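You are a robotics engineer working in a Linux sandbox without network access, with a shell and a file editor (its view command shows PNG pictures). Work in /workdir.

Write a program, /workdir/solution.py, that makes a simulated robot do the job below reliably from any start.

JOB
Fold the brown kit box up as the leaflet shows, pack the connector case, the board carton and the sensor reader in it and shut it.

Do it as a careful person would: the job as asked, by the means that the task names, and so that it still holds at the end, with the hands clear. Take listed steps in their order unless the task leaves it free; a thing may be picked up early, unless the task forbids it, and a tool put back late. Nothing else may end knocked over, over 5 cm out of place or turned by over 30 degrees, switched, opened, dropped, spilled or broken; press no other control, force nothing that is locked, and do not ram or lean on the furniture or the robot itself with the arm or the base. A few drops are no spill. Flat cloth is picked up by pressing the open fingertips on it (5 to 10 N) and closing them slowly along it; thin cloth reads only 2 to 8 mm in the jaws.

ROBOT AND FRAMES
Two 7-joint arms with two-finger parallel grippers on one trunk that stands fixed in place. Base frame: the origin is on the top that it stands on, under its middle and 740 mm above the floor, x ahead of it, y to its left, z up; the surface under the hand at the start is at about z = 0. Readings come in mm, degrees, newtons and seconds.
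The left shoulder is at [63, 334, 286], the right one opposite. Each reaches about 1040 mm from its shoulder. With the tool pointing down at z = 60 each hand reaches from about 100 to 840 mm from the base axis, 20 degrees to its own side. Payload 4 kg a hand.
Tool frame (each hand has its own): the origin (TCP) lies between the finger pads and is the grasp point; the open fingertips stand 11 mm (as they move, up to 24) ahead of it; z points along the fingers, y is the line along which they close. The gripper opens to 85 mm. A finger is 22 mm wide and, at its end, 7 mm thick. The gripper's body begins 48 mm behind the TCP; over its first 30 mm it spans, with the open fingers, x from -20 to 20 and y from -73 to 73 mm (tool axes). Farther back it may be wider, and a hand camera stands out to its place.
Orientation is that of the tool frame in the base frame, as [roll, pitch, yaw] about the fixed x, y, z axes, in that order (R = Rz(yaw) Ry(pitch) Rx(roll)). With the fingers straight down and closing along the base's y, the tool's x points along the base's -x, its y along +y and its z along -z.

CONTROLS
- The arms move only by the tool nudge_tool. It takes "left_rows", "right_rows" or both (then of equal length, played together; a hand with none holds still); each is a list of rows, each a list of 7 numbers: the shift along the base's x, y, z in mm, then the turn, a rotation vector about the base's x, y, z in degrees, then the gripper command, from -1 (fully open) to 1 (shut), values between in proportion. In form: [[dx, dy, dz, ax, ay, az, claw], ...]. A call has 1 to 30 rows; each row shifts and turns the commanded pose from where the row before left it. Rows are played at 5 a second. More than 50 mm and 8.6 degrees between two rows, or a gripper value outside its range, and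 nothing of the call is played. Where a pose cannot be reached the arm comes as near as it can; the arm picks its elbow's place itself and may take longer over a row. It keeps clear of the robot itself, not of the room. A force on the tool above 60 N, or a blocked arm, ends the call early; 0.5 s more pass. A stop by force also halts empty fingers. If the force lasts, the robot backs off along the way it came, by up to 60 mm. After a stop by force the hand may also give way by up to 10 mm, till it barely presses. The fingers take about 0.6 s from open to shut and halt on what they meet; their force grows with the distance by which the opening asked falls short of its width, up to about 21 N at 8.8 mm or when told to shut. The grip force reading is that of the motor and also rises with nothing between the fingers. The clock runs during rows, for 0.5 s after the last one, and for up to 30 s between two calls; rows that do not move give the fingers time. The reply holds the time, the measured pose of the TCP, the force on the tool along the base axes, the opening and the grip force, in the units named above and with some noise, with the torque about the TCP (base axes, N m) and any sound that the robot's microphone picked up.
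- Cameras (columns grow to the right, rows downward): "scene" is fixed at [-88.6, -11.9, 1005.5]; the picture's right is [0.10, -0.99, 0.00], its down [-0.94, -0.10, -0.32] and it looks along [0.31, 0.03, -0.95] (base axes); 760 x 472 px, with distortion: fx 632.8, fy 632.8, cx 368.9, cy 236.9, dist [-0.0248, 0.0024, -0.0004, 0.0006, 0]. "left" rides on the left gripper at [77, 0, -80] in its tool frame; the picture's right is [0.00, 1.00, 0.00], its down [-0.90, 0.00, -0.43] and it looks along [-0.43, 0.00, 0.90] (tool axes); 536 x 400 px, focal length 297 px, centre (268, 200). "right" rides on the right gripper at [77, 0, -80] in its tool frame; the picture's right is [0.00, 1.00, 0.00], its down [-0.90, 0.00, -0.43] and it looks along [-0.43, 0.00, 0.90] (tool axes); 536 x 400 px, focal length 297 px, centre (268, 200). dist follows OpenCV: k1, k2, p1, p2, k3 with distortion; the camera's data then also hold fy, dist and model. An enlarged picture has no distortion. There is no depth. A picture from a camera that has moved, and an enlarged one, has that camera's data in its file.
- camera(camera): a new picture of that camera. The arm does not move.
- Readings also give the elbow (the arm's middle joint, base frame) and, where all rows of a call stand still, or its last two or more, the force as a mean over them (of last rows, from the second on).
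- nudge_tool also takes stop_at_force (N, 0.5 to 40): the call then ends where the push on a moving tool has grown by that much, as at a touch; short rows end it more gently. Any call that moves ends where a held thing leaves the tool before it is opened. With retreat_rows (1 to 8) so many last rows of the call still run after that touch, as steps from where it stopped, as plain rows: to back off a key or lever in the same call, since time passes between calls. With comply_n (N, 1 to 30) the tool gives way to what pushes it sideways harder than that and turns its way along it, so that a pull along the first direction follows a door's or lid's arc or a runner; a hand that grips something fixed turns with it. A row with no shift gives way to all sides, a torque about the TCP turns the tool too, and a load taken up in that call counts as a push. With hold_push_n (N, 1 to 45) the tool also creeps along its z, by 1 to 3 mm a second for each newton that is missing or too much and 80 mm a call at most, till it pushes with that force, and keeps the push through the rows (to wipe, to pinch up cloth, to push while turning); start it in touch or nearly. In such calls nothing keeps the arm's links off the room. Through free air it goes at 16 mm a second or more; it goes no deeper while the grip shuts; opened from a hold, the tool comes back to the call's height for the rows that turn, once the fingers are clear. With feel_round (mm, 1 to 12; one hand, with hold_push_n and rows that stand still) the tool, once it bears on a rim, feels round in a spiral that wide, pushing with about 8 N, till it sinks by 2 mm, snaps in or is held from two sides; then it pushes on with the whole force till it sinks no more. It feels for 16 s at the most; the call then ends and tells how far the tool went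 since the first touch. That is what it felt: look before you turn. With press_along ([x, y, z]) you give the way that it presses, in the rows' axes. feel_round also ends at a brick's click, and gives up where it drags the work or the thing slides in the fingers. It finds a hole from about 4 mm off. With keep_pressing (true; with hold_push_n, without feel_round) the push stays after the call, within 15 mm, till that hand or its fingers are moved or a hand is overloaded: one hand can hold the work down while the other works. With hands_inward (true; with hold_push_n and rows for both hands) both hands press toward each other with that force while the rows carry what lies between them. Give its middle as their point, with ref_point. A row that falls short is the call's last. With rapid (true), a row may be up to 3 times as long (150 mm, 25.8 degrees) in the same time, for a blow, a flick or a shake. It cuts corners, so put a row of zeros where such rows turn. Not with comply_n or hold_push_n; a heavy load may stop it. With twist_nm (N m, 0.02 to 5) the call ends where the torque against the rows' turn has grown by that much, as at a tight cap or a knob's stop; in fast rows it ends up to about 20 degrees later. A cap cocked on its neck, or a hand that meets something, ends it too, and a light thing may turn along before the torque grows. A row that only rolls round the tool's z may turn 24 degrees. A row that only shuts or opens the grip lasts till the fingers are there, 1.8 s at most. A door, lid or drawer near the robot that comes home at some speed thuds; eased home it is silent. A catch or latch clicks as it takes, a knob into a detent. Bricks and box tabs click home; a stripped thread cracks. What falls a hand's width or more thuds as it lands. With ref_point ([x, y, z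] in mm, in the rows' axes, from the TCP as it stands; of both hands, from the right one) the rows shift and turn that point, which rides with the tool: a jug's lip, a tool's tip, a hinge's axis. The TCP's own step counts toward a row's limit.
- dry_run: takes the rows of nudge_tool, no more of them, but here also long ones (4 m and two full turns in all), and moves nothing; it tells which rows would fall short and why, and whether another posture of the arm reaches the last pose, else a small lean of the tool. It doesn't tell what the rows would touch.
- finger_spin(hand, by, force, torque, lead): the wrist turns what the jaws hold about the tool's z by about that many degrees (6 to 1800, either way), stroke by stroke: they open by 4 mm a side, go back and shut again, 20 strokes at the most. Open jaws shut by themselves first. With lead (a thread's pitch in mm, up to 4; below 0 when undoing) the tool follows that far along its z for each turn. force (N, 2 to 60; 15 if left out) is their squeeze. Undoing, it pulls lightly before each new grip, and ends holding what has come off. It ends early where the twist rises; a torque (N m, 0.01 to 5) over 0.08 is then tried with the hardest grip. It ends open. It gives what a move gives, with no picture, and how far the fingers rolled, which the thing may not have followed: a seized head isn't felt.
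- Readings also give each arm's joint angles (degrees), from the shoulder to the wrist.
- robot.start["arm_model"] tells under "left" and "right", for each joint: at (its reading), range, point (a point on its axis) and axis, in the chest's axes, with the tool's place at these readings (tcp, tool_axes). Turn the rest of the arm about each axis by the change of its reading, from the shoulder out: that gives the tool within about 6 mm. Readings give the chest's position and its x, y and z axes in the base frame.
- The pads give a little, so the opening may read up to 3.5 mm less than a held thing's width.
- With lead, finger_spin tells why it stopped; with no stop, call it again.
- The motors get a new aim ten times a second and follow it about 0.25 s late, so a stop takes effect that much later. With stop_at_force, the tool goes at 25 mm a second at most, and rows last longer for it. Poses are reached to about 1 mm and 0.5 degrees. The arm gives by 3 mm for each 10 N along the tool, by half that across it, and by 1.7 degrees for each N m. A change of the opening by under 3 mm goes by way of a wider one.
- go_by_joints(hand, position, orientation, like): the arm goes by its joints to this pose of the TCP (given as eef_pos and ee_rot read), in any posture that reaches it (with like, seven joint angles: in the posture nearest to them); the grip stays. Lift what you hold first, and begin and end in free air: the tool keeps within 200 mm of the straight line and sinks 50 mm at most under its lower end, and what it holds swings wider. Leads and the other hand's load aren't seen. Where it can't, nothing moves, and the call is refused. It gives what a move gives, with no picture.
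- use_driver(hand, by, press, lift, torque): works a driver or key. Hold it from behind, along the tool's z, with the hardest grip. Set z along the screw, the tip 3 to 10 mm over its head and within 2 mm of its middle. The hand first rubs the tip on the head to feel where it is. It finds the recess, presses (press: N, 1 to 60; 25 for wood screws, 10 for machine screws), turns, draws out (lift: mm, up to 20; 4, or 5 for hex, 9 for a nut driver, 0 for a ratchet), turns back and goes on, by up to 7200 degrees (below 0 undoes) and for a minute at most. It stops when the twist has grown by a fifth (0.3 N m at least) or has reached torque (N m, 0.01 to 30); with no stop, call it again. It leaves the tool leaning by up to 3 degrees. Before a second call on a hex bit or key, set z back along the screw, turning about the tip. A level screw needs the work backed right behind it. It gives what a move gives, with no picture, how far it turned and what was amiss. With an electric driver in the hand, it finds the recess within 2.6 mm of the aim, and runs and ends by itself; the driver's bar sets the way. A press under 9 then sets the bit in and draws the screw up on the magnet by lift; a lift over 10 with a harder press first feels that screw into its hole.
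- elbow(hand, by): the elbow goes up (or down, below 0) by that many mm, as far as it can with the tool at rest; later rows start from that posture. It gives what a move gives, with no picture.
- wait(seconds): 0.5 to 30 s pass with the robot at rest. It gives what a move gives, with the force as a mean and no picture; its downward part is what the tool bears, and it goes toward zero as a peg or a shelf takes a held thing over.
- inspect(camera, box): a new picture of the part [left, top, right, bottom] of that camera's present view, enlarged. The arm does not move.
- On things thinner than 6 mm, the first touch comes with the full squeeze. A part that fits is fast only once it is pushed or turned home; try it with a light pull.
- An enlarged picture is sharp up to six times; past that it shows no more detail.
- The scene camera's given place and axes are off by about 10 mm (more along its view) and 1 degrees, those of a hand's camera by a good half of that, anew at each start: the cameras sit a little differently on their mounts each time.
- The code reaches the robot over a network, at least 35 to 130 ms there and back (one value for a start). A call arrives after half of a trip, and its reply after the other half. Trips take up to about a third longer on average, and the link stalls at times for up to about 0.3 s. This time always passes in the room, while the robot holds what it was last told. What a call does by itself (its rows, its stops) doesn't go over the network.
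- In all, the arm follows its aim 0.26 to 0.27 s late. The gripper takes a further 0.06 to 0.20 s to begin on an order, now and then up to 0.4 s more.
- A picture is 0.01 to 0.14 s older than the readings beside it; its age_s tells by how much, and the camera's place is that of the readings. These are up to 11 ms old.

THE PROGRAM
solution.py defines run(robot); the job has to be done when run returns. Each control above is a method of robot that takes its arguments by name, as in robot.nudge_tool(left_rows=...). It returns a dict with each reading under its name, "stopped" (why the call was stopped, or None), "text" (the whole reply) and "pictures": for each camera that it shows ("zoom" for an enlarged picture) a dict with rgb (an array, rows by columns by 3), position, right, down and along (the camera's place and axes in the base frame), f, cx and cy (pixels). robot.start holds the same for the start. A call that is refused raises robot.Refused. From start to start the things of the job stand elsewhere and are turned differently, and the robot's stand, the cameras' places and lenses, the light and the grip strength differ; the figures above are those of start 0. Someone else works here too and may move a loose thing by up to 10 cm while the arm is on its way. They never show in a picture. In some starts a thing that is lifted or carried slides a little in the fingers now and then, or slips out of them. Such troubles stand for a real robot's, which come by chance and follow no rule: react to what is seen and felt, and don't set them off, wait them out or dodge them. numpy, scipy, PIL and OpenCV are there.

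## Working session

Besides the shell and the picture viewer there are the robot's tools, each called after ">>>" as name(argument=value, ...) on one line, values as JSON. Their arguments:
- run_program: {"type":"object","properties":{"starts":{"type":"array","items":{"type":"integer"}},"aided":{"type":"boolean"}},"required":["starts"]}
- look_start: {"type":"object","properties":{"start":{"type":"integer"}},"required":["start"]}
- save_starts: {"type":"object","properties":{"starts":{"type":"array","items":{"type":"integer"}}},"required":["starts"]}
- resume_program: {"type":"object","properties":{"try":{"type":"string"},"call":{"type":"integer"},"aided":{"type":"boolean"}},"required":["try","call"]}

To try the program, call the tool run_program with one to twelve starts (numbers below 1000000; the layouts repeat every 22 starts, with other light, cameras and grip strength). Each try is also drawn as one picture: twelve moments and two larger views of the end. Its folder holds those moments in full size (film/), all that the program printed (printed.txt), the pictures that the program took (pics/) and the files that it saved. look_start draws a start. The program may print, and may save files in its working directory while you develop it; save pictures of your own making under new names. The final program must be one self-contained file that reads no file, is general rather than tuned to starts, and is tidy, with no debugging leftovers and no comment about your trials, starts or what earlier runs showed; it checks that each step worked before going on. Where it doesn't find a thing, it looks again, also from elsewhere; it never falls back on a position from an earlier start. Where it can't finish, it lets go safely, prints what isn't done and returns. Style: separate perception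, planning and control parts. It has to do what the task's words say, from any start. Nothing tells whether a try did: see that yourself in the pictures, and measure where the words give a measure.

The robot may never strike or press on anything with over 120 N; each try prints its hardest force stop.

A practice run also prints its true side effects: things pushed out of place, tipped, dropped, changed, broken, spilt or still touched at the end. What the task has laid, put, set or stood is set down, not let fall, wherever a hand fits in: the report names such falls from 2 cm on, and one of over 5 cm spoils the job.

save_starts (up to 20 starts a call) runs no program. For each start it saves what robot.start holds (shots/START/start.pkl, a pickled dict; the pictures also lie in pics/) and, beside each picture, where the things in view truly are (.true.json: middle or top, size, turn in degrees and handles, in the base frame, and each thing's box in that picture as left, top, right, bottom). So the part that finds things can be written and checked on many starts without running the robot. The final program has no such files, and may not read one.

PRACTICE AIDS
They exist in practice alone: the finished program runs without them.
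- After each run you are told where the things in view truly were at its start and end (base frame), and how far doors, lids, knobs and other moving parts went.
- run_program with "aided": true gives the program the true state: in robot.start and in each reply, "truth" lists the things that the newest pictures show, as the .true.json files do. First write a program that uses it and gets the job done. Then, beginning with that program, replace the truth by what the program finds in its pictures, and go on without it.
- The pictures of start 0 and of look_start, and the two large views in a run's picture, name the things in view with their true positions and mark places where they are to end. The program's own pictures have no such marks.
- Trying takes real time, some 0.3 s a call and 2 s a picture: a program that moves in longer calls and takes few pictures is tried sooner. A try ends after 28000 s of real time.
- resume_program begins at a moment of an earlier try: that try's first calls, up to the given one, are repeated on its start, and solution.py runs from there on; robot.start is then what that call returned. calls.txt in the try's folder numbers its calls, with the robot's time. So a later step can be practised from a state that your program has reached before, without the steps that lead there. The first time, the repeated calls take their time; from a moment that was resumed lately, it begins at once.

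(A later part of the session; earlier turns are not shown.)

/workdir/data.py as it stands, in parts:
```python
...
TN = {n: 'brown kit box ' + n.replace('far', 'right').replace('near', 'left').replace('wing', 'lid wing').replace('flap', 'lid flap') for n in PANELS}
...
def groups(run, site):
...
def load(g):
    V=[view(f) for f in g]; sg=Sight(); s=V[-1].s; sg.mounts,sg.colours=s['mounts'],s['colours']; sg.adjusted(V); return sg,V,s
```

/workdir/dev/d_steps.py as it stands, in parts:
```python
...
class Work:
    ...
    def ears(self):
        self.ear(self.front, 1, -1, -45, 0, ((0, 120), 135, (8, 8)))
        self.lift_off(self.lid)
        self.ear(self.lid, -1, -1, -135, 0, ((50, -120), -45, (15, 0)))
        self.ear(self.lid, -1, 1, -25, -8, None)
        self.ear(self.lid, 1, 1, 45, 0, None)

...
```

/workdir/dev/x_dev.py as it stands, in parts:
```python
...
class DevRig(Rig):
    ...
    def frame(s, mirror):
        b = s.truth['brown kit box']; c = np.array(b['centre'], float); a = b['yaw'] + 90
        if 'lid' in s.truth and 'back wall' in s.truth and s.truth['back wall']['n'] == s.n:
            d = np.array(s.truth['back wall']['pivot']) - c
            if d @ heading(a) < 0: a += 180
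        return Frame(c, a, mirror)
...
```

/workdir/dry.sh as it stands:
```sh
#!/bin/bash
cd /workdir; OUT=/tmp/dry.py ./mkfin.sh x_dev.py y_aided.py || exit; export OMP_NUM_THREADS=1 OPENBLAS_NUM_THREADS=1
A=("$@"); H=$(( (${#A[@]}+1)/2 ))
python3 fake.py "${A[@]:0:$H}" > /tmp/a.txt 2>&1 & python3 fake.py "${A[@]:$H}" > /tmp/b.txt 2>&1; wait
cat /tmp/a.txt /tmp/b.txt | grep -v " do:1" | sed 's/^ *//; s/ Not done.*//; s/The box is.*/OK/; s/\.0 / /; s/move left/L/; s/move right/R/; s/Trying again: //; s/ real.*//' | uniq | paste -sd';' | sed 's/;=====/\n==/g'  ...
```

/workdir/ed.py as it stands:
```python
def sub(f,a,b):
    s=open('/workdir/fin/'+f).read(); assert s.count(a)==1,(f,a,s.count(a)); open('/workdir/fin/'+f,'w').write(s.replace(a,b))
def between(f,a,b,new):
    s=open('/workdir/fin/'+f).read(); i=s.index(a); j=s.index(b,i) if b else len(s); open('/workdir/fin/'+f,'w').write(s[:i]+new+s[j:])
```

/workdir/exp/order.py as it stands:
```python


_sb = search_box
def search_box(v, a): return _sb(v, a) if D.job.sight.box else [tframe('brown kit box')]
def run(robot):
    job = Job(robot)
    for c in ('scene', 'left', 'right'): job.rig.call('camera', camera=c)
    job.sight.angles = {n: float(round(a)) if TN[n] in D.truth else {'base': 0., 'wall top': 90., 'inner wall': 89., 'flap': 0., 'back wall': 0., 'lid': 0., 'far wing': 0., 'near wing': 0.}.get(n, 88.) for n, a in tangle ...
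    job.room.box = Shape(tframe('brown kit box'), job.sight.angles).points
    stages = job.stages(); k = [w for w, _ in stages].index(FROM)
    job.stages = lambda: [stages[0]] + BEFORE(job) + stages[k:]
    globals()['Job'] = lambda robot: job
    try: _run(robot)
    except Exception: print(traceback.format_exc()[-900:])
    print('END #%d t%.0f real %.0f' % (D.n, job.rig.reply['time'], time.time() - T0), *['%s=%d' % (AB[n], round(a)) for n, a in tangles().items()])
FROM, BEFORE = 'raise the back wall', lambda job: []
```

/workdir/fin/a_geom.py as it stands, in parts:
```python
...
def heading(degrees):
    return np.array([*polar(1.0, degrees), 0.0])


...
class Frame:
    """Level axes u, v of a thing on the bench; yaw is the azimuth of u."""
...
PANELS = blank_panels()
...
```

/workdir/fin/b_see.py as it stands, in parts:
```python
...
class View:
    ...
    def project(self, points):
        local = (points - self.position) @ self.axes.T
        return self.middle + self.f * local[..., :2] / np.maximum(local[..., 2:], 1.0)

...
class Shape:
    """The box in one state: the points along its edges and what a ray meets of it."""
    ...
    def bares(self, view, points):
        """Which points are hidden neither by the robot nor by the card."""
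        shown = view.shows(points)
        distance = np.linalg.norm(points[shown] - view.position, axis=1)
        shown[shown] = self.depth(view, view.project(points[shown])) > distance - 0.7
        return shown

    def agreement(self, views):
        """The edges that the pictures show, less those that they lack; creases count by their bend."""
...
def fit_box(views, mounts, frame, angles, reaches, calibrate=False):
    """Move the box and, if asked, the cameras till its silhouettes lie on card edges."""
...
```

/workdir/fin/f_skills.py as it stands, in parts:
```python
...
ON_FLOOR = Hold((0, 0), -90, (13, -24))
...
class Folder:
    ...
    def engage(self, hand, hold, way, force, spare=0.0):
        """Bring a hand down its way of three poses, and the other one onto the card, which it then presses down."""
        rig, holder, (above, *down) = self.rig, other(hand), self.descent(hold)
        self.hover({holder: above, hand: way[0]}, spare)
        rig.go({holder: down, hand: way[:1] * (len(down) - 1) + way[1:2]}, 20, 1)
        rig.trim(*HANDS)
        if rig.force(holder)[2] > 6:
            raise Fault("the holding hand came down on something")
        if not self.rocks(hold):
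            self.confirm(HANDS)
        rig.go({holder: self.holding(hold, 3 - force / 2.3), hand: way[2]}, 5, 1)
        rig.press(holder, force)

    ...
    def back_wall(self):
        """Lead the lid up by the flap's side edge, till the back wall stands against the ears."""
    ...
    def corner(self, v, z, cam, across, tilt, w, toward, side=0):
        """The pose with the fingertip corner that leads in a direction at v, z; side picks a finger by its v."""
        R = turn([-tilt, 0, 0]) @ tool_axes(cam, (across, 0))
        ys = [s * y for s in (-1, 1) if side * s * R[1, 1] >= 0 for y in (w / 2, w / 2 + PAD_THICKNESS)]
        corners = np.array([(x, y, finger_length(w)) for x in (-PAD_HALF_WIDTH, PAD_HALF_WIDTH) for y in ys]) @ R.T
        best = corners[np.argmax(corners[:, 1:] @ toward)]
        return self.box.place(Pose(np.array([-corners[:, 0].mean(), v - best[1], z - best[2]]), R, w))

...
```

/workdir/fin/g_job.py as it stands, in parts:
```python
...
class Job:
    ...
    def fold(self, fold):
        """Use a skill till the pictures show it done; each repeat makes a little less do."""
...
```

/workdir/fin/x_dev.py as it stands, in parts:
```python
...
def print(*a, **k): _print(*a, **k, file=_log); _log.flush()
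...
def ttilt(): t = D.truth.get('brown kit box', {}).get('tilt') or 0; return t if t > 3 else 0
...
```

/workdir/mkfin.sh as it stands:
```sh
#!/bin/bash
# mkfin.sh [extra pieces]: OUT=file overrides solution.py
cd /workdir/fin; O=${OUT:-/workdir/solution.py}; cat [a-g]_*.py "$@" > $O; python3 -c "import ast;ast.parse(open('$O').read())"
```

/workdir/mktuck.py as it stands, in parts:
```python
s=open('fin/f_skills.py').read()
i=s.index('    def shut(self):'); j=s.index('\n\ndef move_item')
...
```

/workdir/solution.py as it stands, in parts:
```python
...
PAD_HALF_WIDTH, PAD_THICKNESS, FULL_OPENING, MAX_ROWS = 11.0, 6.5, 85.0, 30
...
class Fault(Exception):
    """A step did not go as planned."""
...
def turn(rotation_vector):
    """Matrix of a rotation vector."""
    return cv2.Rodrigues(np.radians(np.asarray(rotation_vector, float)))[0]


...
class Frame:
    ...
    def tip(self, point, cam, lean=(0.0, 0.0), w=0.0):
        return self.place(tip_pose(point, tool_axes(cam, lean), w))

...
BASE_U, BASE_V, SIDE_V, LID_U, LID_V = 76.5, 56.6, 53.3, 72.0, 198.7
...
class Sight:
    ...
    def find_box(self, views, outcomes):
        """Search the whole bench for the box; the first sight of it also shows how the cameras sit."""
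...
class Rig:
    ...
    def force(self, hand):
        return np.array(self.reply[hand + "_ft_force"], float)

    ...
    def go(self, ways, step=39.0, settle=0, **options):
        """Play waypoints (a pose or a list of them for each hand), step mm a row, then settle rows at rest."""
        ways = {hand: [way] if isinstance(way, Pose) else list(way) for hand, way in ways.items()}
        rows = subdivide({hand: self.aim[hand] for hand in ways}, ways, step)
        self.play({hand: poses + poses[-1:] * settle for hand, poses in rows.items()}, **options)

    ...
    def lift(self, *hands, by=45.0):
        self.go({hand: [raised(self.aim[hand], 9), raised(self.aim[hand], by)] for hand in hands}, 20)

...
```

```bash
cd /workdir && cut -c1-200 runs/097_start154/log.txt | grep -v " J *$" | grep -v "attempt:" | sed -n '7,200p' | awk '/pick_and_place/{p=1} /> shut/{p=0} !p || /see|>|fail/'
```

```text
> back_wall #19 t555 real 36
  #22 t573 engage:1393 l F-1 1 -1 w0 z55.5 r F1 0 0 w0 z58.3 
  see still n147 s0.90 d0.3
  #25 t574 engage:1394 l F0 0 -1 w0 z5.7 r F0 0 0 w0 z13.3 
  see still n101 s0.86 d0.6
  #28 t577 engage:1400 l F-1 -1 0 w0 z0.0 r F-2 -5 47 w0 z3.7 box=(241 -52 1 y0)
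  #29 t578 engage:1401 r F-3 -4 40 w0 z3.9 
  #30 t580 back_wall:1638 l F7 6 0 w0 z0.6 r F-3 -3 39 w0 z3.9 
  #31 t585 back_wall:1639 l F6 2 2 w0 z152.2 r F-2 -4 39 w0 z3.8 BW=91 L=14 F=-1 fbe=90 nbe=90 box=(241 -51 1 y0)
  #32 t587 back_wall:1642 l F-1 1 1 w0 z127.9 r F-3 -3 40 w0 z3.8 BW=40 L=1 F=1 fbe=84 nbe=84
  #33 t589 back_wall:1643 r F1 0 0 w0 z61.0 box=(241 -51 2 y0)
  see box 1.3/-0.0 n203 s0.88 b 0/0 BW 40/40 L 0/0
  see conn 0.8/-1.0 0.61 0.60
> crease near wing #38 t596 real 73
  #41 t605 engage:1393 l F1 0 0 w0 z101.1 r F0 0 0 w0 z87.2 
  see still n93 s0.76 d1.7
  #44 t608 engage:1394 l F0 0 0 w0 z7.7 r F0 0 -1 w0 z11.2 b=35 BW=2 L=0 box=(241 -40 34 y0 t35)
  #45 t610 engage:1400 l F2 1 4 w0 z0.1 r F-5 -4 24 w0 z3.5 b=37 BW=0 box=(241 -39 36 y0 t37)
  #46 t611 engage:1401 l F2 0 4 w0 z0.1 r F-4 -8 29 w0 z3.4 
  #47 t613 crease:1444 l F-11 0 7 w0 z0.1 r F-4 -6 28 w0 z3.4 
  #48 t615 crease:1457 l F2 0 6 w0 z0.1 r F-4 -5 28 w0 z3.4 box=(240 -38 36 y0 t37)
  #49 t618 crease:1459 l F-11 2 7 w0 z22.6 r F-4 -5 27 w0 z3.4 nw=46 box=(240 -37 36 y-1 t37)
  #50 t621 crease:1463 l F-1 0 2 w0 z9.8 r F-4 -6 31 w0 z3.3 nw=167
  #51 t624 crease:1469 l F1 0 0 w0 z21.4 r F-4 -5 30 w0 z3.3 nw=89
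  #52 t625 crease:1470 l F0 1 0 w0 z67.1 r F-5 -6 30 w0 z3.3 
  #53 t627 crease:1471 r F-1 0 0 w0 z81.4 
  see box 1.6/0.2 n239 s0.92 b 38/37 BW 0/0 L 0/0 nw 95/88
  see conn 0.8/-1.0 0.70 0.70
  see boar 1.0/3.0 0.60 0.59
> crease far wing #59 t634 real 120
  #60 t639 engage:1393 l F0 0 0 w0 z54.5 r F0 0 0 w0 z56.6 
  see still n89 s0.81 d1.5
  #63 t641 engage:1394 l F0 0 1 w0 z5.5 r F0 0 1 w0 z10.7 
  see still n68 s0.81 d1.6
  #66 t643 engage:1400 l F-1 0 -1 w0 z1.2 r F-4 -5 25 w0 z3.2 
  #67 t644 engage:1401 r F-2 -7 30 w0 z3.1 
  #68 t646 crease:1444 l F5 1 0 w0 z0.9 r F-2 -8 30 w0 z3.1 
  #69 t647 crease:1444 l F11 2 0 w0 z1.9 r F-3 -7 30 w0 z3.1 fw=2
  #70 t649 crease:1457 l F-1 0 0 w0 z1.1 r F-3 -7 31 w0 z3.1 fw=8
  #71 t652 crease:1459 l F5 0 1 w0 z24.4 r F-3 -6 30 w0 z3.1 fw=59
  #72 t655 crease:1463 l F1 -1 2 w0 z13.0 r F-3 -6 30 w0 z3.1 fw=161
  #73 t656 crease:1468 l F-1 0 3 w0 z10.8 r F-3 -7 31 w0 z3.1 fw=165
  #74 t658 crease:1469 l F-1 1 0 w0 z23.4 r F-4 -6 30 w0 z3.1 fw=89
  #75 t660 crease:1470 l F1 -1 -1 w0 z69.4 r F-4 -7 29 w0 z3.1 
  #76 t661 crease:1471 r F0 0 0 w0 z55.2 
  see box 1.0/0.6 n231 s0.91 b 38/37 BW 0/0 L 0/0 fw 85/89
  see conn 0.5/-1.0 0.59 0.61
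> crease flap #82 t668 real 175
  #85 t690 engage:1393 l F0 0 0 w0 z57.0 r F0 0 0 w0 z57.9 
  see still n105 s0.82 d0.7
  #88 t691 engage:1394 l F0 1 0 w0 z5.3 r F0 0 -1 w0 z10.2 
  see still n46 s0.68 d0.8
  #91 t693 engage:1400 l F0 -1 0 w0 z0.7 r F-4 -4 24 w0 z3.2 
  #92 t695 engage:1401 r F-6 -6 31 w0 z3.1 
  #93 t696 crease:1444 l F4 16 1 w0 z0.5 r F-6 -5 30 w0 z3.1 
  #94 t698 crease:1457 l F0 0 -1 w0 z1.3 r F-5 -5 29 w0 z3.1 F=0
  #95 t701 crease:1459 l F2 10 9 w0 z26.5 r F-4 -4 30 w0 z3.1 F=56
  #96 t703 crease:1463 l F-3 0 11 w0 z30.1 r F-5 -5 29 w0 z3.1 F=110
  #97 t705 crease:1469 l F-2 6 12 w0 z29.9 r F-6 -6 29 w0 z3.1 F=71
  #98 t706 crease:1470 l F-1 0 0 w0 z68.6 r F-4 -5 30 w0 z3.1 F=57
  #99 t708 crease:1471 r F1 0 0 w0 z54.0 
  see box 1.8/0.9 n236 s0.88 b 38/37 BW 0/0 L 0/0 F 55/57
  see conn 0.3/-1.0 0.62 0.62
  see boar 2.0/-1.0 0.69
> drag #102 t710 real 220
  #104 t720 drag:1616 l F0 0 0 w85 z199.3 
  #105 t723 drag:1617 r F1 0 0 w26 z106.8 
  see still n61 s0.69 d3.0
  #107 t724 drag:1618 r F0 0 0 w26 z78.9 
  #108 t726 drag:1620 r F-1 0 0 w9 z80.2 b=38 WT=91 IW=90 box=(240 -37 37 y0 t38)
  #109 t729 drag:1624 r F0 1 -1 w9 z22.9 b=0 WT=90 BW=38 box=(240 -51 3 y0)
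  #110 t730 drag:1625 r F1 0 0 w26 z23.6 WT=89 box=(240 -51 2 y0)
  #111 t731 drag:1626 r F0 1 0 w26 z69.1 
  see box 0.7/0.1 n287 s0.93 b 0/0 BW 39/37 L 0/0
  see sens 0.6/0.0 0.60 0.62
> pick_and_place connector case #120 t748 real 249
  see low conn 0.8/0.0 0.66
  move left 90 0 0.0 32.0 0 z58 n7 322 276 > 198 -49
  see conn 0.9/-1.0 0.69 0.68
  see box 0.5/0.7 n241 s0.96
  see conn 0.6/1.0 0.51 0.53
> pick_and_place board carton #139 t793 real 283
  see low boar 0.3/0.0 0.66
  move left 90 0 0.0 48.0 0 z58 n8 321 355 > 274 -48
  see boar 0.8/0.0 0.71 0.72
  see box 0.9/0.6 n264 s0.91
  see conn 0.4/-1.0 0.65 0.65
  see boar 1.0/0.0 0.72 0.72
> pick_and_place sensor reader #158 t844 real 328
  see low sens 0.7/1.0 0.72
  move right 180 0 0.0 66.0 15 z58 n4 326 -244 > 233 -44
  see sens 0.4/-1.0 0.69 0.70
  see box 0.8/0.3 n233 s0.94
  see conn 0.4/-1.0 0.65 0.66
  see boar 1.4/0.0 0.70 0.70
  see sens 0.7/-1.0 0.65 0.65
> shut #172 t868 real 360
  #175 t880 shut:1678 l F0 0 0 w62 z100.7 r F0 1 0 w0 z63.6 
  see still n106 s0.62 d1.3
  #178 t882 shut:1679 l F-1 0 2 w62 z20.7 r F-1 -1 -1 w0 z49.1 
  #179 t884 shut:1681 r F0 -1 17 w0 z39.9 
  #180 t885 shut:1682 r F-1 -2 26 w0 z39.7 
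  #181 t889 shut:1683 l F1 1 0 w62 z67.9 r F0 -2 25 w0 z39.5 BW=88 L=6 fbe=89 nbe=89
  #182 t892 shut:1684 l F0 1 1 w62 z52.5 r F0 -2 24 w0 z39.5 FW=90 BW=91 L=52 fbe=90 nbe=90
  #183 t893 shut:1687 r F-1 1 0 w0 z45.1 FW=89 L=51 box=(242 -53 2 y0) conn=(200 -46 12 y180) boar=(275 -49 12 y1) sens=(232 -46 12 y179)
  #184 t896 shut:1688 r F0 0 0 w0 z96.3 F=58
  #185 t897 shut:1691 l F1 -1 1 w62 z52.3 r F-1 1 0 w0 z92.1 L=52 F=61
  #186 t898 shut:1691 l F0 0 1 w62 z50.8 r F0 -1 2 w0 z81.7 BW=89 L=57 F=75 fbe=89 nbe=89
  #187 t899 shut:1691 l F0 2 2 w62 z49.1 r F0 -3 0 w0 z71.8 BW=86 L=66 F=82 box=(243 -53 2 y-1) boar=(276 -49 12 y0) sens=(233 -46 12 y179)
  #188 t900 shut:1691 l F0 2 -1 w63 z47.6 r F0 -3 2 w0 z62.1 BW=84 L=73 F=90 box=(242 -53 2 y0) conn=(199 -46 12 y180) boar=(275 -49 12 y1) sens=(232 -46 12 y179)
  #189 t902 shut:1691 l F1 3 1 w62 z45.5 r F0 -4 0 w0 z52.9 L=77 F=98 box=(242 -52 2 y0) conn=(199 -45 12 y180) boar=(275 -48 12 y1) sens=(232 -45 12 y179)
  #190 t903 shut:1691 l F0 4 0 w63 z42.8 r F0 -4 0 w0 z43.2 BW=85 L=82 F=97 fw=88 box=(242 -50 2 y-1) conn=(199 -43 12 y180) boar=(275 -47 12 y0) sens=(232 -43 12 y179)
  #191 t904 shut:1692 l F0 5 2 w63 z42.6 r F1 -5 -1 w0 z42.1 BW=86 box=(242 -51 2 y-1) sens=(232 -44 12 y179)
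  #192 t905 shut:1693 l F-1 2 2 w63 z42.2 r F-1 0 0 w0 z44.5 BW=87 L=81 F=93 conn=(199 -44 12 y179) boar=(275 -48 12 y0)
  #193 t906 shut:1694 l F-1 1 1 w62 z38.1 BW=86 L=90 F=88 box=(242 -52 2 y-1) conn=(199 -45 12 y179) boar=(275 -49 12 y0) sens=(232 -45 12 y179)
  #194 t908 shut:1697 l F0 -2 3 w62 z37.9 r F-1 0 0 w0 z59.7 
  #195 t909 shut:1698 r F-2 -4 18 w0 z43.4 L=91
  #196 t911 shut:1699 l F0 0 -1 w62 z86.8 r F-1 -2 18 w0 z43.3 
  #197 t912 shut:1700 r F0 -1 0 w0 z83.5 
  see box 1.2/-0.2 n206 s0.97 BW 85/86 L 93/91 F 88/87
The box is folded, packed and shut.
END #203 t918 real 423 b=0 FW=89 WT=89 IW=90 BW=86 L=91 F=88 fs=89 fw=88 fbe=89 ffe=90 ns=89 nw=88 nbe=89 nfe=90
```

```bash
cd /workdir && python3 - <<'E'
import sys; sys.path.insert(0,'/workdir')
from ed import *
sub('f_skills.py','''hand: way[:1] * (len(down) - 1) + way[1:2]}, 20, 1)''','''hand: [between(*way[:2], (k + 1) / len(down)) for k in range(len(down))]}, 20, 1)''')
E
./mkfin.sh; cat data.py; ls runs/097_start154/*.pkl | tr '\n' ' '
```

```text
"""groups of shots with truth"""
from off import *
TN = {n: 'brown kit box ' + n.replace('far', 'right').replace('near', 'left').replace('wing', 'lid wing').replace('flap', 'lid flap') for n in PANELS}
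AB = {n: ''.join(w[0] for w in n.split()) for n in PANELS}; AB.update({'front wall': 'FW', 'back wall': 'BW', 'wall top': 'WT', 'inner wall': 'IW', 'lid': 'L', 'flap': 'F'})
def tframe(T,n): return Frame(*T[n]['centre'][:2],T[n]['yaw'])
def tangles(T): return {n: T[TN[n]]['now'] if TN[n] in T else 0.0 for n in PANELS}
def groups(run, site):
    out=[]; last=None
    for f in sorted(glob.glob(f'runs/{run}/shot*.pkl')):
        d=pickle.load(open(f,'rb'))
        if d['site'].startswith(site):
            if last==d['n']-1: out[-1].append(f)
            else: out.append([f])
            last=d['n']
    return out
def load(g):
    V=[view(f) for f in g]; sg=Sight(); s=V[-1].s; sg.mounts,sg.colours=s['mounts'],s['colours']; sg.adjusted(V); return sg,V,s
runs/097_start154/shot008.pkl runs/097_start154/shot009.pkl runs/097_start154/shot013.pkl runs/097_start154/shot014.pkl runs/097_start154/shot018.pkl runs/097_start154/shot019.pkl runs/097_start154/shot023.pkl runs/097_start154/shot024.pkl runs/097_start154/shot026.pkl runs/097_start154/shot027.pkl runs/097_start154/shot037.pkl runs/097_start154/shot038.pkl runs/097_start154/shot042.pkl runs/097_start154/shot043.pkl runs/097_start154/shot058.pkl runs/097_start154/shot059.pkl runs/097_start154/shot061.pkl runs/097_start154/shot062.pkl runs/097_start154/shot064.pkl runs/097_start154/shot065.pkl runs/097_start154/shot081.pkl runs/097_start154/shot082.pkl runs/097_start154/shot086.pkl runs/097_start154/shot087.pkl runs/097_start154/shot089.pkl runs/097_start154/shot090.pkl runs/097_start154/shot101.pkl runs/097_start154/shot102.pkl runs/097_start154/shot106.pkl runs/097_start154/shot116.pkl runs/097_start154/shot117.pkl runs/097_start154/shot122.pkl runs/097_start154/shot130.pkl runs/097_start154/shot135.pkl runs/097_start154/shot136.pkl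 runs/097_start154/shot141.pkl runs/097_start154/shot149.pkl runs/097_start154/shot154.pkl runs/097_start154/shot155.pkl runs/097_start154/shot160.pkl runs/097_start154/shot167.pkl runs/097_start154/shot171.pkl runs/097_start154/shot172.pkl runs/097_start154/shot176.pkl runs/097_start154/shot177.pkl runs/097_start154/shot202.pkl runs/097_start154/shot203.pkl 
```

```bash
cd /workdir && cat off.py | head -30; python3 - <<'E'
s=open('/workdir/data.py').read()
a=s.index('def tframe'); b=s.index('def groups')
s=s[:a]+'''def ttilt(T): t = T.get('brown kit box', {}).get('tilt') or 0; return t if t > 3 else 0
def tframe(T,name):
    t = T[name]; back = 56.6 * (1 - np.cos(np.radians(ttilt(T)))) * (name == 'brown kit box')
    return Frame(*(np.array(t['centre']) - back * heading(t['yaw'] + 90))[:2], t['yaw'])
def tangles(T):
    a = {n: T[TN[n]]['now'] if TN[n] in T else 0.0 for n in PANELS}; a['base'] = ttilt(T); a['back wall'] -= ttilt(T); return a
'''+s[b:]
open('/workdir/data.py','w').write(s)
E
cat > t_wing.py <<'E'
from data import *
run,name=sys.argv[1],sys.argv[2]; g=[f'runs/{run}/shot{int(n):03d}.pkl' for n in sys.argv[3:]]
sg,V,s=load(g); T=s['truth']; tb=tframe(T,'brown kit box'); ta=tangles(T)
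fit=fit_box(V,sg.mounts,tb,ta,(8,4,3)); print('true',ta[name],tb.centre,tb.yaw,'fit',fit.frame.centre,fit.frame.yaw)
for f in (tb,fit.frame):
    for v in V: print(v.hand,[(a,round(Shape(f,{**ta,name:a}).agreement([v]))) for a in range(74,104,3)])
out=[]
for v,f in zip(V,g):
    im=cv2.resize(pickle.load(open(f,'rb'))['pic']['rgb'][...,::-1].copy(),None,fx=1.5,fy=1.5); S=Shape(fit.frame,ta)
    for p in v.project(S.points[S.bares(v,S.points)]): cv2.circle(im,tuple(int(x*1.5*16) for x in p),12,(0,255,0),-1,16,4)
    out.append(im)
cv2.imwrite('v/a.png',np.hstack(out))
E
python3 t_wing.py 097_start154 "near wing" 58 59
```

```text
"""offline helpers"""
import pickle,glob,json,time,sys,os,numpy as np,cv2
np.set_printoptions(precision=1,suppress=True,linewidth=200)
G={}; exec(compile(''.join(open('/workdir/fin/'+f).read() for f in sorted(os.listdir('/workdir/fin')) if f[0] in 'abcd' and f.endswith('.py')),'fin','exec'),G); globals().update({k:v for k,v in G.items() if not k.startswith('__')})
from lay import things
st=pickle.load(open('/workdir/shots/6/start.pkl','rb'))
ROOM=Room(st); ARMS=ROOM.arms
def view(f):
    s=pickle.load(open(f,'rb')); body=np.vstack([ARMS[h].spheres(s['q'][h],s['pose'][h][2]) for h in HANDS]+[ARMS[h].column for h in HANDS]+[ROOM.post])
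    v=View(s['cam'],s['pic'],body); v.s=s; return v
FLAT={n:0.0 for n in PANELS}
def draw(v,shape,scale=2):
    im=cv2.resize(np.clip(v.rgb[...,::-1],0,255).astype(np.uint8),None,fx=scale,fy=scale,interpolation=cv2.INTER_CUBIC)
    i,p,n=shape.silhouette(v)
    for a in p: cv2.circle(im,tuple(np.int32(a*scale*16-8).tolist()),16,(0,0,255),-1,shift=4)
    return im
true 88.6 [239.8 -48.4   0. ] -1.0 fit [239.1 -49.2   0. ] -0.9029422890477257
left [(74, 21), (77, 24), (80, 33), (83, 32), (86, 47), (89, 41), (92, 47), (95, 40), (98, 36), (101, 32)]
right [(74, 48), (77, 48), (80, 48), (83, 48), (86, 49), (89, 50), (92, 49), (95, 47), (98, 46), (101, 46)]
left [(74, 21), (77, 23), (80, 26), (83, 36), (86, 37), (89, 52), (92, 43), (95, 53), (98, 40), (101, 39)]
right [(74, 52), (77, 52), (80, 52), (83, 52), (86, 53), (89, 53), (92, 54), (95, 54), (98, 52), (101, 51)]
```

View /workdir/v/a.png

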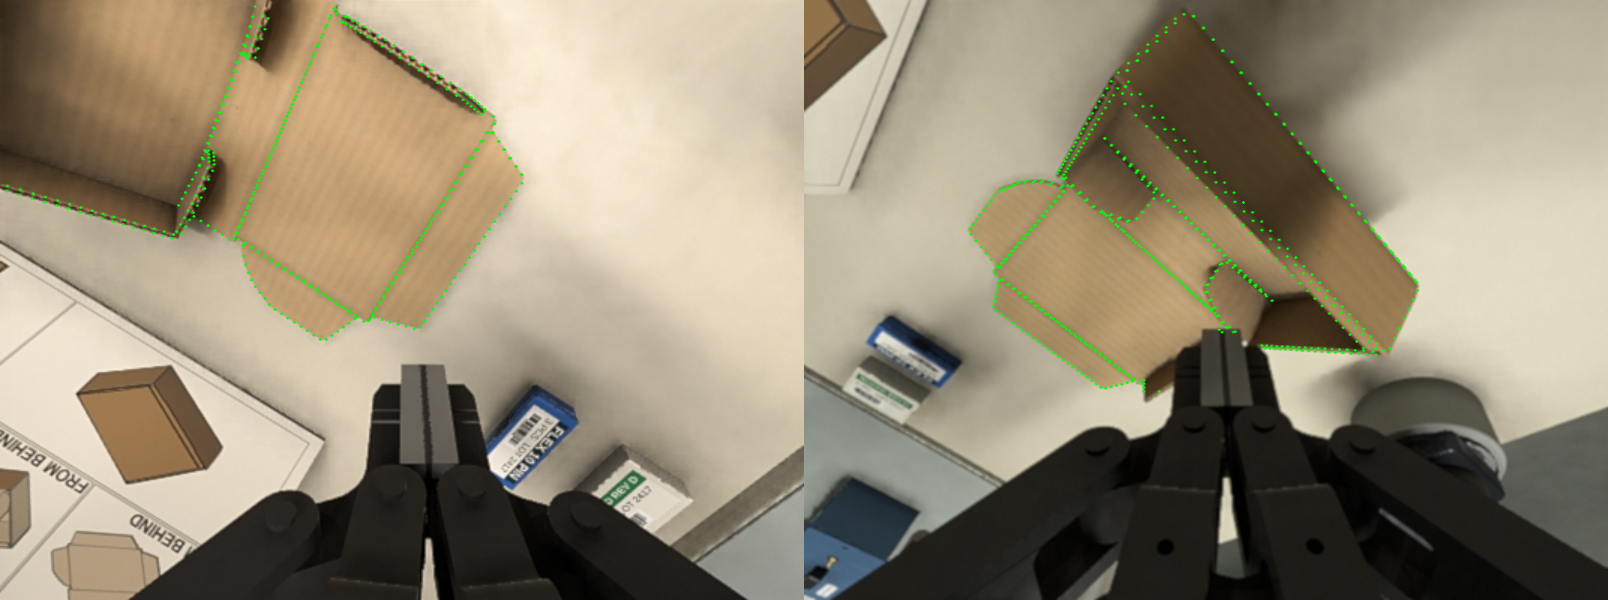

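```bash
cd /workdir && for o in '("near wing", 84, 88), ("flap", 38, 55), ("far wing", 84, 88)' '("far wing", 84, 88), ("flap", 38, 55), ("near wing", 84, 88)' '("far wing", 84, 88), ("near wing", 84, 88), ("flap", 38, 55)'; do sed -i "s/for name, least, rest in (.*):/for name, least, rest in ($o):/" fin/g_job.py; echo "$o"; LAMP=14 W=1800 ./dry.sh 18 13 | sed 's/[LR] -\?[0-9]* -\?[0-9]* [^;]*>[^;]*;//g'; done
```

```text
("near wing", 84, 88), ("flap", 38, 55), ("far wing", 84, 88)
===== 18;lampJ pick_and_place attempt:1806 9;lamp slide slide:1418 10 row22/33;lamp ear far front  ear:1487 12 row9/10;lampJ pick_and_place attempt:1806 10;lampJ shut shut:1678 8;lamp shut shut:1688 8 row5/9;OK;END #468 t848
== 13;OK;END #475 t832
("far wing", 84, 88), ("flap", 38, 55), ("near wing", 84, 88)
===== 18;lampJ pick_and_place attempt:1806 9;lamp slide slide:1418 10 row22/33;lamp ear far front  ear:1487 12 row9/10;lampJ pick_and_place attempt:1806 10;lampJ shut shut:1678 8;lamp shut shut:1688 8 row5/9;OK;END #469 t850
== 13;OK;END #476 t833
("far wing", 84, 88), ("near wing", 84, 88), ("flap", 38, 55)
===== 18;lampJ pick_and_place attempt:1806 9;lamp slide slide:1418 10 row22/33;lamp ear far front  ear:1487 12 row9/10;lampJ pick_and_place attempt:1806 10;lampJ shut shut:1678 8;lamp shut shut:1688 8 row5/9;OK;END #469 t838
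== 13;OK;END #476 t821
```

```bash
cd /workdir && sed -i 's/for name, least, rest in (.*):/for name, least, rest in (("near wing", 84, 88), ("far wing", 84, 88), ("flap", 38, 55)):/' fin/g_job.py && python3 - <<'E'
import sys; sys.path.insert(0,'/workdir')
from ed import *
between('f_skills.py','    def back_wall(self):','    def corner(self','''    def back_wall(self):
        """Lead the lid up by the flap's side edge, till the back wall stands against the ears."""
        rig, hinge = self.rig, np.array([0, BASE_V, 0])
        first = self.angles["back wall"] + 0.75 * self.angles["lid"]
        below = min(first, 14)  # how far the fingertip reaches past an edge that is off the bench

        def beside(a, off, z=-1.0):
            edge = [62.1, 212, 0] + off * heading(20) + below / 2 * heading(110)
            point = hinge + turn([a, 0, 0]) @ (edge - hinge) + [PAD_HALF_WIDTH, PAD_THICKNESS, z - below]
            return self.box.tip(point, 180, (0, np.interp(a, (30, 100), (0, 8))))
        self.engage(LEFT, ON_FLOOR, [beside(first, 8, 55), beside(first, 8, 6), beside(first, 6)], 40)
        for angles, step in (([first], 4), (np.linspace(first, 103, 21), 14)):
            rig.go({LEFT: [beside(a, -6) for a in angles]}, step, 2)
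            if rig.force(LEFT) @ self.box.axes[:, 0] < 2:
                raise Fault("the finger is not on the edge")
        rig.go({LEFT: [beside(a, -6) for a in range(90, 40, -8)] + [beside(42, 10), beside(42, 10, 20)]}, 22)
        rig.lift(RIGHT, by=70)

''')
E
cat > t_find.py <<'E'
from data import *
J={}; exec(open('solution.py').read(),J); fold=list(J['lid_folds']())[1]
G_=groups('096_start154','survey'); 
for k in (3,6,9):
    sg,V,s=load(sum(G_[k:k+3],[])); T=s['truth']; tb=tframe(T,'brown kit box'); sg.angles=dict(s['angles']); sg.box=Frame(200,30,20); t=time.time()
    print(sg.find_box(V,fold.outcomes),sg.box.centre-tb.centre,sg.box.yaw-tb.yaw,{n:sg.angles[n] for n in('base','back wall','lid','near wing')},time.time()-t)
E
./mkfin.sh; OMP_NUM_THREADS=1 python3 t_find.py
```

```text
True [ 0.3 -0.5  0. ] -0.31332147918522074 {'base': 37.0, 'back wall': 0, 'lid': 2.0, 'near wing': 88} 8.285209894180298
True [0.1 0.2 0. ] -0.3832313715848284 {'base': 36.0, 'back wall': 0, 'lid': 2.0, 'near wing': 88} 7.098321437835693
True [ 0.4 -0.7  0. ] -0.29486931945140354 {'base': 37.0, 'back wall': 0, 'lid': 2.0, 'near wing': 88} 8.32681131362915
```

```bash
cd /workdir && ./mkfin.sh x_dev.py y_log.py ../exp/order.py && python3 - <<'E'
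s=open('/workdir/solution.py').read()
s=s.replace('        for angles, step in (([first], 4), (np.linspace(first, 103, 21), 14)):','        top = TOPS.pop(0) if TOPS else 103\n        for angles, step in (([first], 4), (np.linspace(first, top, 21), 14)):')
s=s.replace('[beside(a, -6) for a in range(90, 40, -8)] + [beside(42, 10), beside(42, 10, 20)]','[beside(a * top / 103, -6) for a in range(90, 40, -8)] + [beside(42 * top / 103, 10), beside(42, 10, 20)]')
s+='\nTOPS = [42, 62, 88]\n'
open('/workdir/solution.py','w').write(s)
E
```

```text
(no output)
```

>>> resume_program(try="095_start154", call=279, aided=true)

```text
start 154: the program ran to its end; ended at 1110 s after 303 calls; force stops 0; side effects: none; picture: runs/098_start154/film.png
truly, at the start (base frame, mm): brown kit box middle [152.0, -25.0, 2.0], turned -60.0 degrees; connector case middle [272.0, 316.0, 9.0], turned -127.0 degrees; brown kit box inside top [154.0, -24.0, 3.0], turned -60.0 degrees; board carton middle [183.0, 201.0, 9.0], turned 22.0 degrees; sensor reader middle [236.0, -201.0, 9.0], turned -159.0 degrees; box leaflet middle [518.0, -38.0, 133.0], turned -89.0 degrees; brown kit box right lid wing middle [325.0, -24.0, 2.0], turned to 0.0 degrees (shut 90.0, open 0.0); brown kit box right back ear middle [266.0, -70.0, 2.0], turned to 0.0 degrees (shut 90.0, open 0.0); brown kit box lid flap middle [337.0, 82.0, 2.0], turned to 0.0 degrees (shut 90.0, open 0.0); brown kit box lid middle [280.0, 49.0, 2.0], turned to -0.0 degrees (shut 90.0, open 0.0); brown kit box back wall middle [218.0, 13.0, 2.0], turned to -0.0 degrees (shut 90.0, open 0.0); brown kit box right side middle [201.0, -108.0, 2.0], turned to 0.0 degrees (shut 90.0, open 0.0); brown kit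 box left lid wing middle [239.0, 124.0, 2.0], turned to 0.0 degrees (shut 90.0, open 0.0); brown kit box right front ear middle [134.0, -147.0, 2.0], turned to -0.0 degrees (shut 90.0, open 0.0); brown kit box left back ear middle [170.0, 96.0, 2.0], turned to 0.0 degrees (shut 90.0, open 0.0)
truly, at the end (base frame, mm): brown kit box middle [240.0, -54.0, 2.0], turned -1.0 degrees; brown kit box inside top [240.0, -52.0, 3.0], turned -1.0 degrees; brown kit box wall top middle [239.0, -108.0, 41.0], turned to 88.4 degrees (shut 90.0, open 0.0); brown kit box lid flap middle [239.0, -99.0, 29.0], turned to 87.3 degrees (shut 90.0, open 0.0); brown kit box front wall middle [239.0, -111.0, 21.0], turned to 89.2 degrees (shut 90.0, open 0.0); brown kit box back wall middle [241.0, 4.0, 21.0], turned to 86.5 degrees (shut 90.0, open 0.0); brown kit box inner wall middle [239.0, -104.0, 22.0], turned to 90.7 degrees (shut 90.0, open 0.0); brown kit box lid middle [240.0, -47.0, 42.0], turned to 91.3 degrees (shut 90.0, open 0.0); brown kit box right front ear middle [291.0, -108.0, 21.0], turned to 89.5 degrees (shut 90.0, open 0.0); brown kit box right back ear middle [295.0, -2.0, 21.0], turned to 89.2 degrees (shut 90.0, open 0.0); brown kit box left lid wing middle [167.0, -48.0, 29.0], turned to 86.8 degrees (shut 90.0, open 0.0); brown kit box right lid wing middle [313.0, -51.0, 29.0], turned to 87.2 degrees (shut 90.0, open 0.0); brown kit box right side middle [317.0, -56.0, 21.0], turned to 88.8 degrees (shut 90.0, open 0.0); brown kit box left side middle [163.0, -52.0, 21.0], turned to 88.8 degrees (shut 90.0, open 0.0); box leaflet middle [518.0, -38.0, 133.0], turned -89.0 degrees
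truly, parts that move: brown kit box right lid wing turns from 90 (shut) to 0 (open) degrees: 0 at the start, 0 to 164.8 on the way, 87.2 at the end; brown kit box right back ear turns from 90 (shut) to 0 (open) degrees: 0 at the start, 0 to 90.1 on the way, 89.2 at the end; brown kit box lid flap turns from 90 (shut) to 0 (open) degrees: 0 at the start, -0.2 to 106.1 on the way, 87.3 at the end; brown kit box lid turns from 90 (shut) to 0 (open) degrees: -0 at the start, -1.5 to 91.4 on the way, 91.3 at the end; brown kit box back wall turns from 90 (shut) to 0 (open) degrees: -0 at the start, -0.1 to 90.7 on the way, 86.5 at the end; brown kit box right side turns from 90 (shut) to 0 (open) degrees: 0 at the start, 0 to 89.2 on the way, 88.8 at the end; brown kit box left lid wing turns from 90 (shut) to 0 (open) degrees: 0 at the start, 0 to 162.6 on the way, 86.8 at the end; brown kit box right front ear turns from 90 (shut) to 0 (open) degrees: -0 at the start, -0 to 89.5 on the way, 89.5 at the end
```

```bash
cd /workdir && cut -c1-170 runs/098_start154/log.txt | grep -v " J *$" | grep -v "attempt:\|see conn\|see boar\|see sens\|see low" | sed -n '4,220p' | awk '/pick_and_place/{p=1} !p || /see|>|fail|END/'
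```

```text
> back_wall #19 t555 real 55
  #22 t573 engage:1393 l F0 0 1 w0 z55.1 r F0 0 -1 w0 z57.8 
  see still n147 s0.90 d1.0
  #25 t575 engage:1394 l F0 0 0 w0 z5.8 r F0 0 0 w0 z12.9 
  see still n96 s0.86 d0.8
  #28 t577 engage:1400 l F0 0 1 w0 z-0.2 r F-2 -4 47 w0 z3.9 box=(241 -52 1 y0)
  #29 t578 engage:1401 l F0 0 3 w0 z-0.2 r F-2 -5 39 w0 z4.0 
  #30 t580 back_wall:1641 l F6 4 1 w0 z0.1 r F-2 -4 40 w0 z4.0 
  #31 t585 back_wall:1641 l F1 0 0 w0 z102.2 r F-3 -4 40 w0 z4.0 BW=5 L=-2 box=(241 -51 1 y0)
A motion failed: the finger is not on the edge
  #32 t588 withdraw:1337 l F0 -1 0 w0 z162.7 r F-3 -4 39 w0 z4.0 
  #33 t591 withdraw:1337 r F0 0 0 w0 z51.1 box=(241 -51 2 y0)
  see box 0.8/-0.1 n261 s1.00 b 0/0 BW 5/4 L -2/-1
> back_wall #39 t599 real 106
  #42 t609 engage:1393 l F0 0 0 w0 z61.6 r F0 0 0 w0 z58.1 
  see still n139 s0.89 d0.5
  #45 t610 engage:1394 l F1 1 0 w0 z12.7 r F0 -1 0 w0 z11.7 
  see still n84 s0.83 d0.8
  #48 t612 engage:1400 l F0 -1 1 w0 z5.2 r F-1 -4 40 w0 z3.8 box=(241 -51 1 y0)
  #49 t614 engage:1401 r F-2 -3 38 w0 z3.9 
  #50 t615 back_wall:1641 l F7 3 0 w0 z4.9 r F-2 -2 38 w0 z3.9 
  #51 t621 back_wall:1641 l F3 2 1 w0 z132.8 r F-3 -4 39 w0 z3.9 BW=51 L=17 F=1 fbe=86 nbe=86 box=(240 -51 1 y1)
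  #52 t624 back_wall:1644 l F0 0 -1 w0 z123.7 r F-2 -4 39 w0 z3.9 BW=20 L=4 fbe=82 nbe=82
  #53 t625 back_wall:1645 r F0 0 0 w0 z60.3 box=(240 -51 2 y1)
  see box 0.6/-0.1 n238 s0.97 b 0/0 BW 25/19 L -2/4
> back_wall #59 t633 real 148
  #62 t642 engage:1393 l F1 1 1 w0 z107.1 r F-1 -1 -1 w0 z57.8 
  see still n141 s0.82 d0.4
  #65 t644 engage:1394 l F0 0 0 w0 z57.4 r F0 1 -1 w0 z11.4 
  see still n85 s0.72 d0.9
  #68 t646 engage:1400 l F0 -1 0 w0 z51.1 r F0 -6 37 w0 z4.0 box=(240 -51 1 y1)
  #69 t648 engage:1401 r F2 -5 39 w0 z4.0 
  #70 t649 back_wall:1641 l F6 4 2 w0 z51.4 r F0 -5 39 w0 z4.0 L=5
  #71 t654 back_wall:1641 l F0 0 0 w0 z146.4 r F0 -5 38 w0 z4.0 BW=80 L=13 fbe=89 nbe=89
A motion failed: the finger is not on the edge
  #72 t657 withdraw:1337 r F-1 0 1 w0 z50.3 b=7 BW=65 L=10 fbe=88 nbe=88 box=(240 -57 9 y-1 t7)
  see LOST 52.7/11.9 n0 s0.00 b 0/0 BW 25/34 L -2/4
  see box 1.0/-0.1 n785 s0.98 b 0/0 BW 39/34 L 0/4
> drag #94 t710 real 221
  #96 t720 drag:1616 l F0 1 0 w85 z199.1 
  #97 t723 drag:1617 r F-1 2 0 w26 z57.4 
  see still n62 s0.70 d1.5
  #99 t724 drag:1618 r F0 0 1 w26 z23.8 
  #100 t726 drag:1620 r F-1 0 0 w9 z23.2 WT=91 IW=90 BW=34 box=(230 -103 2 y-11)
  #101 t727 drag:1624 r F0 0 0 w9 z23.2 FW=90 box=(242 -53 2 y0)
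  #102 t729 drag:1625 r F0 1 -1 w26 z22.9 FW=89 WT=89
  #103 t730 drag:1626 r F0 0 -1 w26 z67.5 
  see box 0.9/-0.4 n274 s0.87
> crease near wing #108 t735 real 240
  #111 t750 engage:1393 l F0 -1 0 w0 z102.1 r F0 0 0 w0 z85.9 
  see still n82 s0.68 d1.3
  #114 t752 engage:1394 l F0 -1 -1 w0 z7.3 r F0 0 0 w0 z11.2 b=31 BW=2 box=(242 -45 30 y0 t31)
  #115 t754 engage:1400 l F-1 1 4 w0 z0.1 r F-5 -8 23 w0 z3.5 b=36 BW=-2 L=3 box=(242 -41 37 y0 t36)
  #116 t755 engage:1401 l F1 0 4 w0 z0.1 r F-7 -9 30 w0 z3.4 
  #117 t757 crease:1444 l F-13 -1 8 w0 z0.3 r F-6 -9 30 w0 z3.4 
  #118 t759 crease:1457 l F0 0 2 w0 z0.3 r F-6 -8 29 w0 z3.4 nw=3 box=(242 -40 37 y-1 t36)
  #119 t761 crease:1459 l F-12 3 7 w0 z22.6 r F-5 -8 29 w0 z3.4 nw=50 box=(241 -40 37 y-1 t36)
  #120 t765 crease:1463 l F0 1 2 w0 z11.8 r F-5 -7 30 w0 z3.4 nw=163
  #121 t767 crease:1469 l F0 0 0 w0 z21.9 r F-5 -8 29 w0 z3.4 nw=86 box=(242 -40 37 y-1 t36)
  #122 t769 crease:1470 l F0 -1 0 w0 z67.5 r F-5 -7 28 w0 z3.5 
  #123 t771 crease:1471 r F0 0 -1 w0 z83.0 b=0 BW=33 box=(241 -52 2 y-1)
  see box 0.2/-0.4 n218 s0.94 b 0/0 BW 35/33 L 0/2 nw 88/86
> crease far wing #129 t778 real 295
  #130 t783 engage:1393 l F-1 0 0 w0 z99.2 r F0 0 0 w0 z63.0 
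  see still n99 s0.97 d0.6
  #133 t786 engage:1394 l F0 1 0 w0 z6.7 r F0 0 0 w0 z10.0 b=31 BW=2 box=(241 -43 31 y-1 t31)
  #134 t788 engage:1400 l F0 -1 2 w0 z0.1 r F-2 -6 26 w0 z3.3 b=35 BW=-2 box=(241 -40 36 y-1 t35)
  #135 t789 engage:1401 l F0 -1 2 w0 z0.1 r F-1 -7 30 w0 z3.2 
  #136 t790 crease:1444 l F5 1 4 w0 z0.2 r F-2 -8 31 w0 z3.2 
  #137 t792 crease:1444 l F9 0 3 w0 z0.3 r F-1 -6 30 w0 z3.2 
  #138 t792 crease:1444 l F9 1 3 w0 z0.3 r F-1 -7 30 w0 z3.2 
  #139 t794 crease:1444 l F11 2 3 w0 z0.4 r F-1 -8 30 w0 z3.2 
  #140 t796 crease:1457 l F0 -2 0 w0 z0.2 r F-1 -7 31 w0 z3.2 fw=8 box=(242 -40 36 y-1 t35)
  #141 t799 crease:1459 l F3 0 0 w0 z22.6 r F-2 -7 30 w0 z3.2 fw=57 box=(241 -40 36 y-1 t35)
  #142 t802 crease:1463 l F1 0 2 w0 z10.9 r F-1 -5 29 w0 z3.2 fw=165
  #143 t805 crease:1469 l F0 1 0 w0 z21.6 r F0 -6 28 w0 z3.2 fw=87
  #144 t806 crease:1470 l F0 1 0 w0 z69.5 r F-1 -6 29 w0 z3.2 
  #145 t808 crease:1471 r F0 0 0 w0 z61.1 b=0 BW=33 box=(241 -51 2 y-1)
  see box 0.3/-0.1 n245 s0.90 b 0/0 BW 35/32 L 0/2 fw 85/87
> crease flap #151 t815 real 346
  #154 t837 engage:1393 l F0 0 0 w0 z100.4 r F0 0 1 w0 z58.6 
  see still n39 s0.89 d1.8
  #157 t839 engage:1394 l F0 1 0 w0 z7.7 r F1 0 0 w0 z6.8 b=29 BW=4 fbe=82 box=(241 -43 29 y-1 t29)
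  #158 t841 engage:1400 l F-2 0 0 w0 z0.0 r F-4 -4 22 w0 z3.0 b=35 BW=-2 box=(241 -40 36 y-1 t35)
  #159 t842 engage:1401 r F-7 -7 30 w0 z2.8 
  #160 t844 crease:1444 l F2 16 10 w0 z0.1 r F-7 -6 30 w0 z2.8 
  #161 t846 crease:1457 l F-1 1 6 w0 z2.6 r F-7 -6 30 w0 z2.8 BW=-3 F=0 box=(242 -40 36 y-1 t35)
  #162 t849 crease:1459 l F0 0 -1 w0 z22.1 r F-7 -6 31 w0 z2.8 
A motion failed: the edge slipped off the finger
  #163 t852 withdraw:1337 l F0 0 0 w0 z82.2 r F-6 -6 30 w0 z2.8 
  #164 t855 withdraw:1337 r F0 0 0 w0 z49.6 b=0 BW=31 nbe=82 box=(241 -51 2 y-1)
  see box 0.4/-0.3 n206 s0.88 b 0/0 BW 30/30 L 5/2 F -4/0
> crease flap #167 t857 real 415
  #168 t862 engage:1393 l F0 0 0 w0 z99.4 r F0 0 0 w0 z54.9 
  see still n49 s0.89 d1.4
  #171 t864 engage:1394 l F0 0 1 w0 z5.8 r F0 0 -1 w0 z6.6 b=28 BW=3 box=(242 -44 28 y-1 t28)
  #172 t866 engage:1400 l F-1 0 -1 w0 z0.5 r F0 -5 24 w0 z3.1 b=34 BW=-3 box=(242 -41 35 y-1 t34)
  #173 t867 engage:1401 r F-1 -7 29 w0 z3.0 
  #174 t869 crease:1444 l F2 16 5 w0 z0.5 r F0 -7 28 w0 z3.0 
  #175 t871 crease:1457 l F0 0 1 w0 z1.9 r F0 -7 28 w0 z3.0 b=33 BW=-2 L=2 F=1 box=(242 -41 34 y-1 t33)
  #176 t873 crease:1459 l F2 10 8 w0 z25.5 r F-1 -7 29 w0 z3.0 F=52
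  #177 t875 crease:1463 l F-2 0 12 w0 z30.7 r F0 -7 30 w0 z3.0 F=106
  #178 t878 crease:1469 l F0 7 15 w0 z29.0 r F0 -6 29 w0 z3.0 F=66 box=(241 -41 34 y-1 t33)
  #179 t879 crease:1470 l F1 -1 1 w0 z70.8 r F-1 -6 30 w0 z3.0 F=55
  #180 t881 crease:1471 r F-1 0 0 w0 z55.9 b=0 BW=30 L=3 box=(241 -51 2 y-1)
  see box 0.6/-0.2 n175 s0.80 b 0/0 BW 28/30 L 7/2 F 7/54
> crease flap #186 t887 real 451
  #189 t894 engage:1393 l F0 0 0 w0 z101.4 r F0 0 1 w0 z57.9 
  see still n39 s0.71 d1.4
  #192 t897 engage:1394 l F0 0 0 w0 z5.7 r F1 -1 0 w0 z8.2 b=24 BW=6 box=(241 -45 25 y-1 t24)
  #193 t898 engage:1400 l F1 0 0 w0 z1.3 r F-4 -6 25 w0 z3.2 b=33 BW=-3 box=(241 -41 34 y-1 t33)
  #194 t900 engage:1401 r F-4 -8 29 w0 z3.1 
  #195 t902 crease:1444 l F0 -1 0 w0 z0.7 r F-5 -9 28 w0 z3.1 
  #196 t903 crease:1444 l F0 0 1 w0 z0.1 r F-4 -8 29 w0 z3.1 
  #197 t904 crease:1444 l F0 0 0 w0 z0.3 r F-5 -7 29 w0 z3.1 box=(242 -41 34 y-1 t33)
  #198 t905 crease:1444 l F0 0 0 w0 z0.4 r F-4 -8 28 w0 z3.1 F=65
A motion failed: the finger met no edge
  #199 t908 withdraw:1337 l F-1 0 0 w0 z60.1 r F-5 -7 28 w0 z3.1 b=32 BW=-2 L=2 F=55 box=(242 -41 33 y-1 t32)
  #200 t911 withdraw:1337 r F0 0 0 w0 z52.1 b=0 BW=30 box=(241 -51 2 y-1)
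  see box 0.4/-0.3 n192 s0.86 b 0/0 BW 28/29 L 5/2 F 49/54
> drag #203 t913 real 495
  #205 t922 drag:1616 l F1 0 0 w85 z198.8 
  #206 t925 drag:1617 r F0 0 0 w26 z59.5 
  see still n44 s0.50 d1.5
  #208 t926 drag:1618 r F0 0 0 w26 z23.1 
  #209 t928 drag:1620 r F0 0 0 w10 z22.7 WT=90 IW=91
  #210 t929 drag:1624 r F0 0 3 w10 z22.7 box=(240 -53 2 y0)
  #211 t930 drag:1625 r F0 0 0 w27 z22.2 WT=88
  #212 t932 drag:1626 r F0 0 0 w27 z66.8 
  see box 0.6/0.6 n257 s0.85 b 0/0 BW 28/29 L 5/2
> pick_and_place connector case #220 t947 real 527
  move left 90 0 0.0 32.0 0 z58 n7 321 277 > 198 -51
  see box 0.3/0.4 n247 s0.95
> pick_and_place board carton #239 t983 real 568
  move left -90 0 0.0 48.0 0 z58 n7 321 355 > 274 -50
  see box 0.9/0.4 n288 s0.99
> pick_and_place sensor reader #258 t1032 real 608
  move right 180 0 0.0 66.0 15 z58 n4 326 -244 > 232 -48
  see box 0.6/0.7 n269 s0.87
> shut #272 t1057 real 639
  see still n110 s0.73 d3.2
  see box 0.4/-0.2 n213 s0.99 BW 85/86 L 93/91 F 88/87
END #303 t1110 real 704 b=0 FW=89 WT=88 IW=91 BW=86 L=91 F=87 fs=89 fw=87 fbe=89 ffe=90 ns=89 nw=87 nbe=89 nfe=90
```

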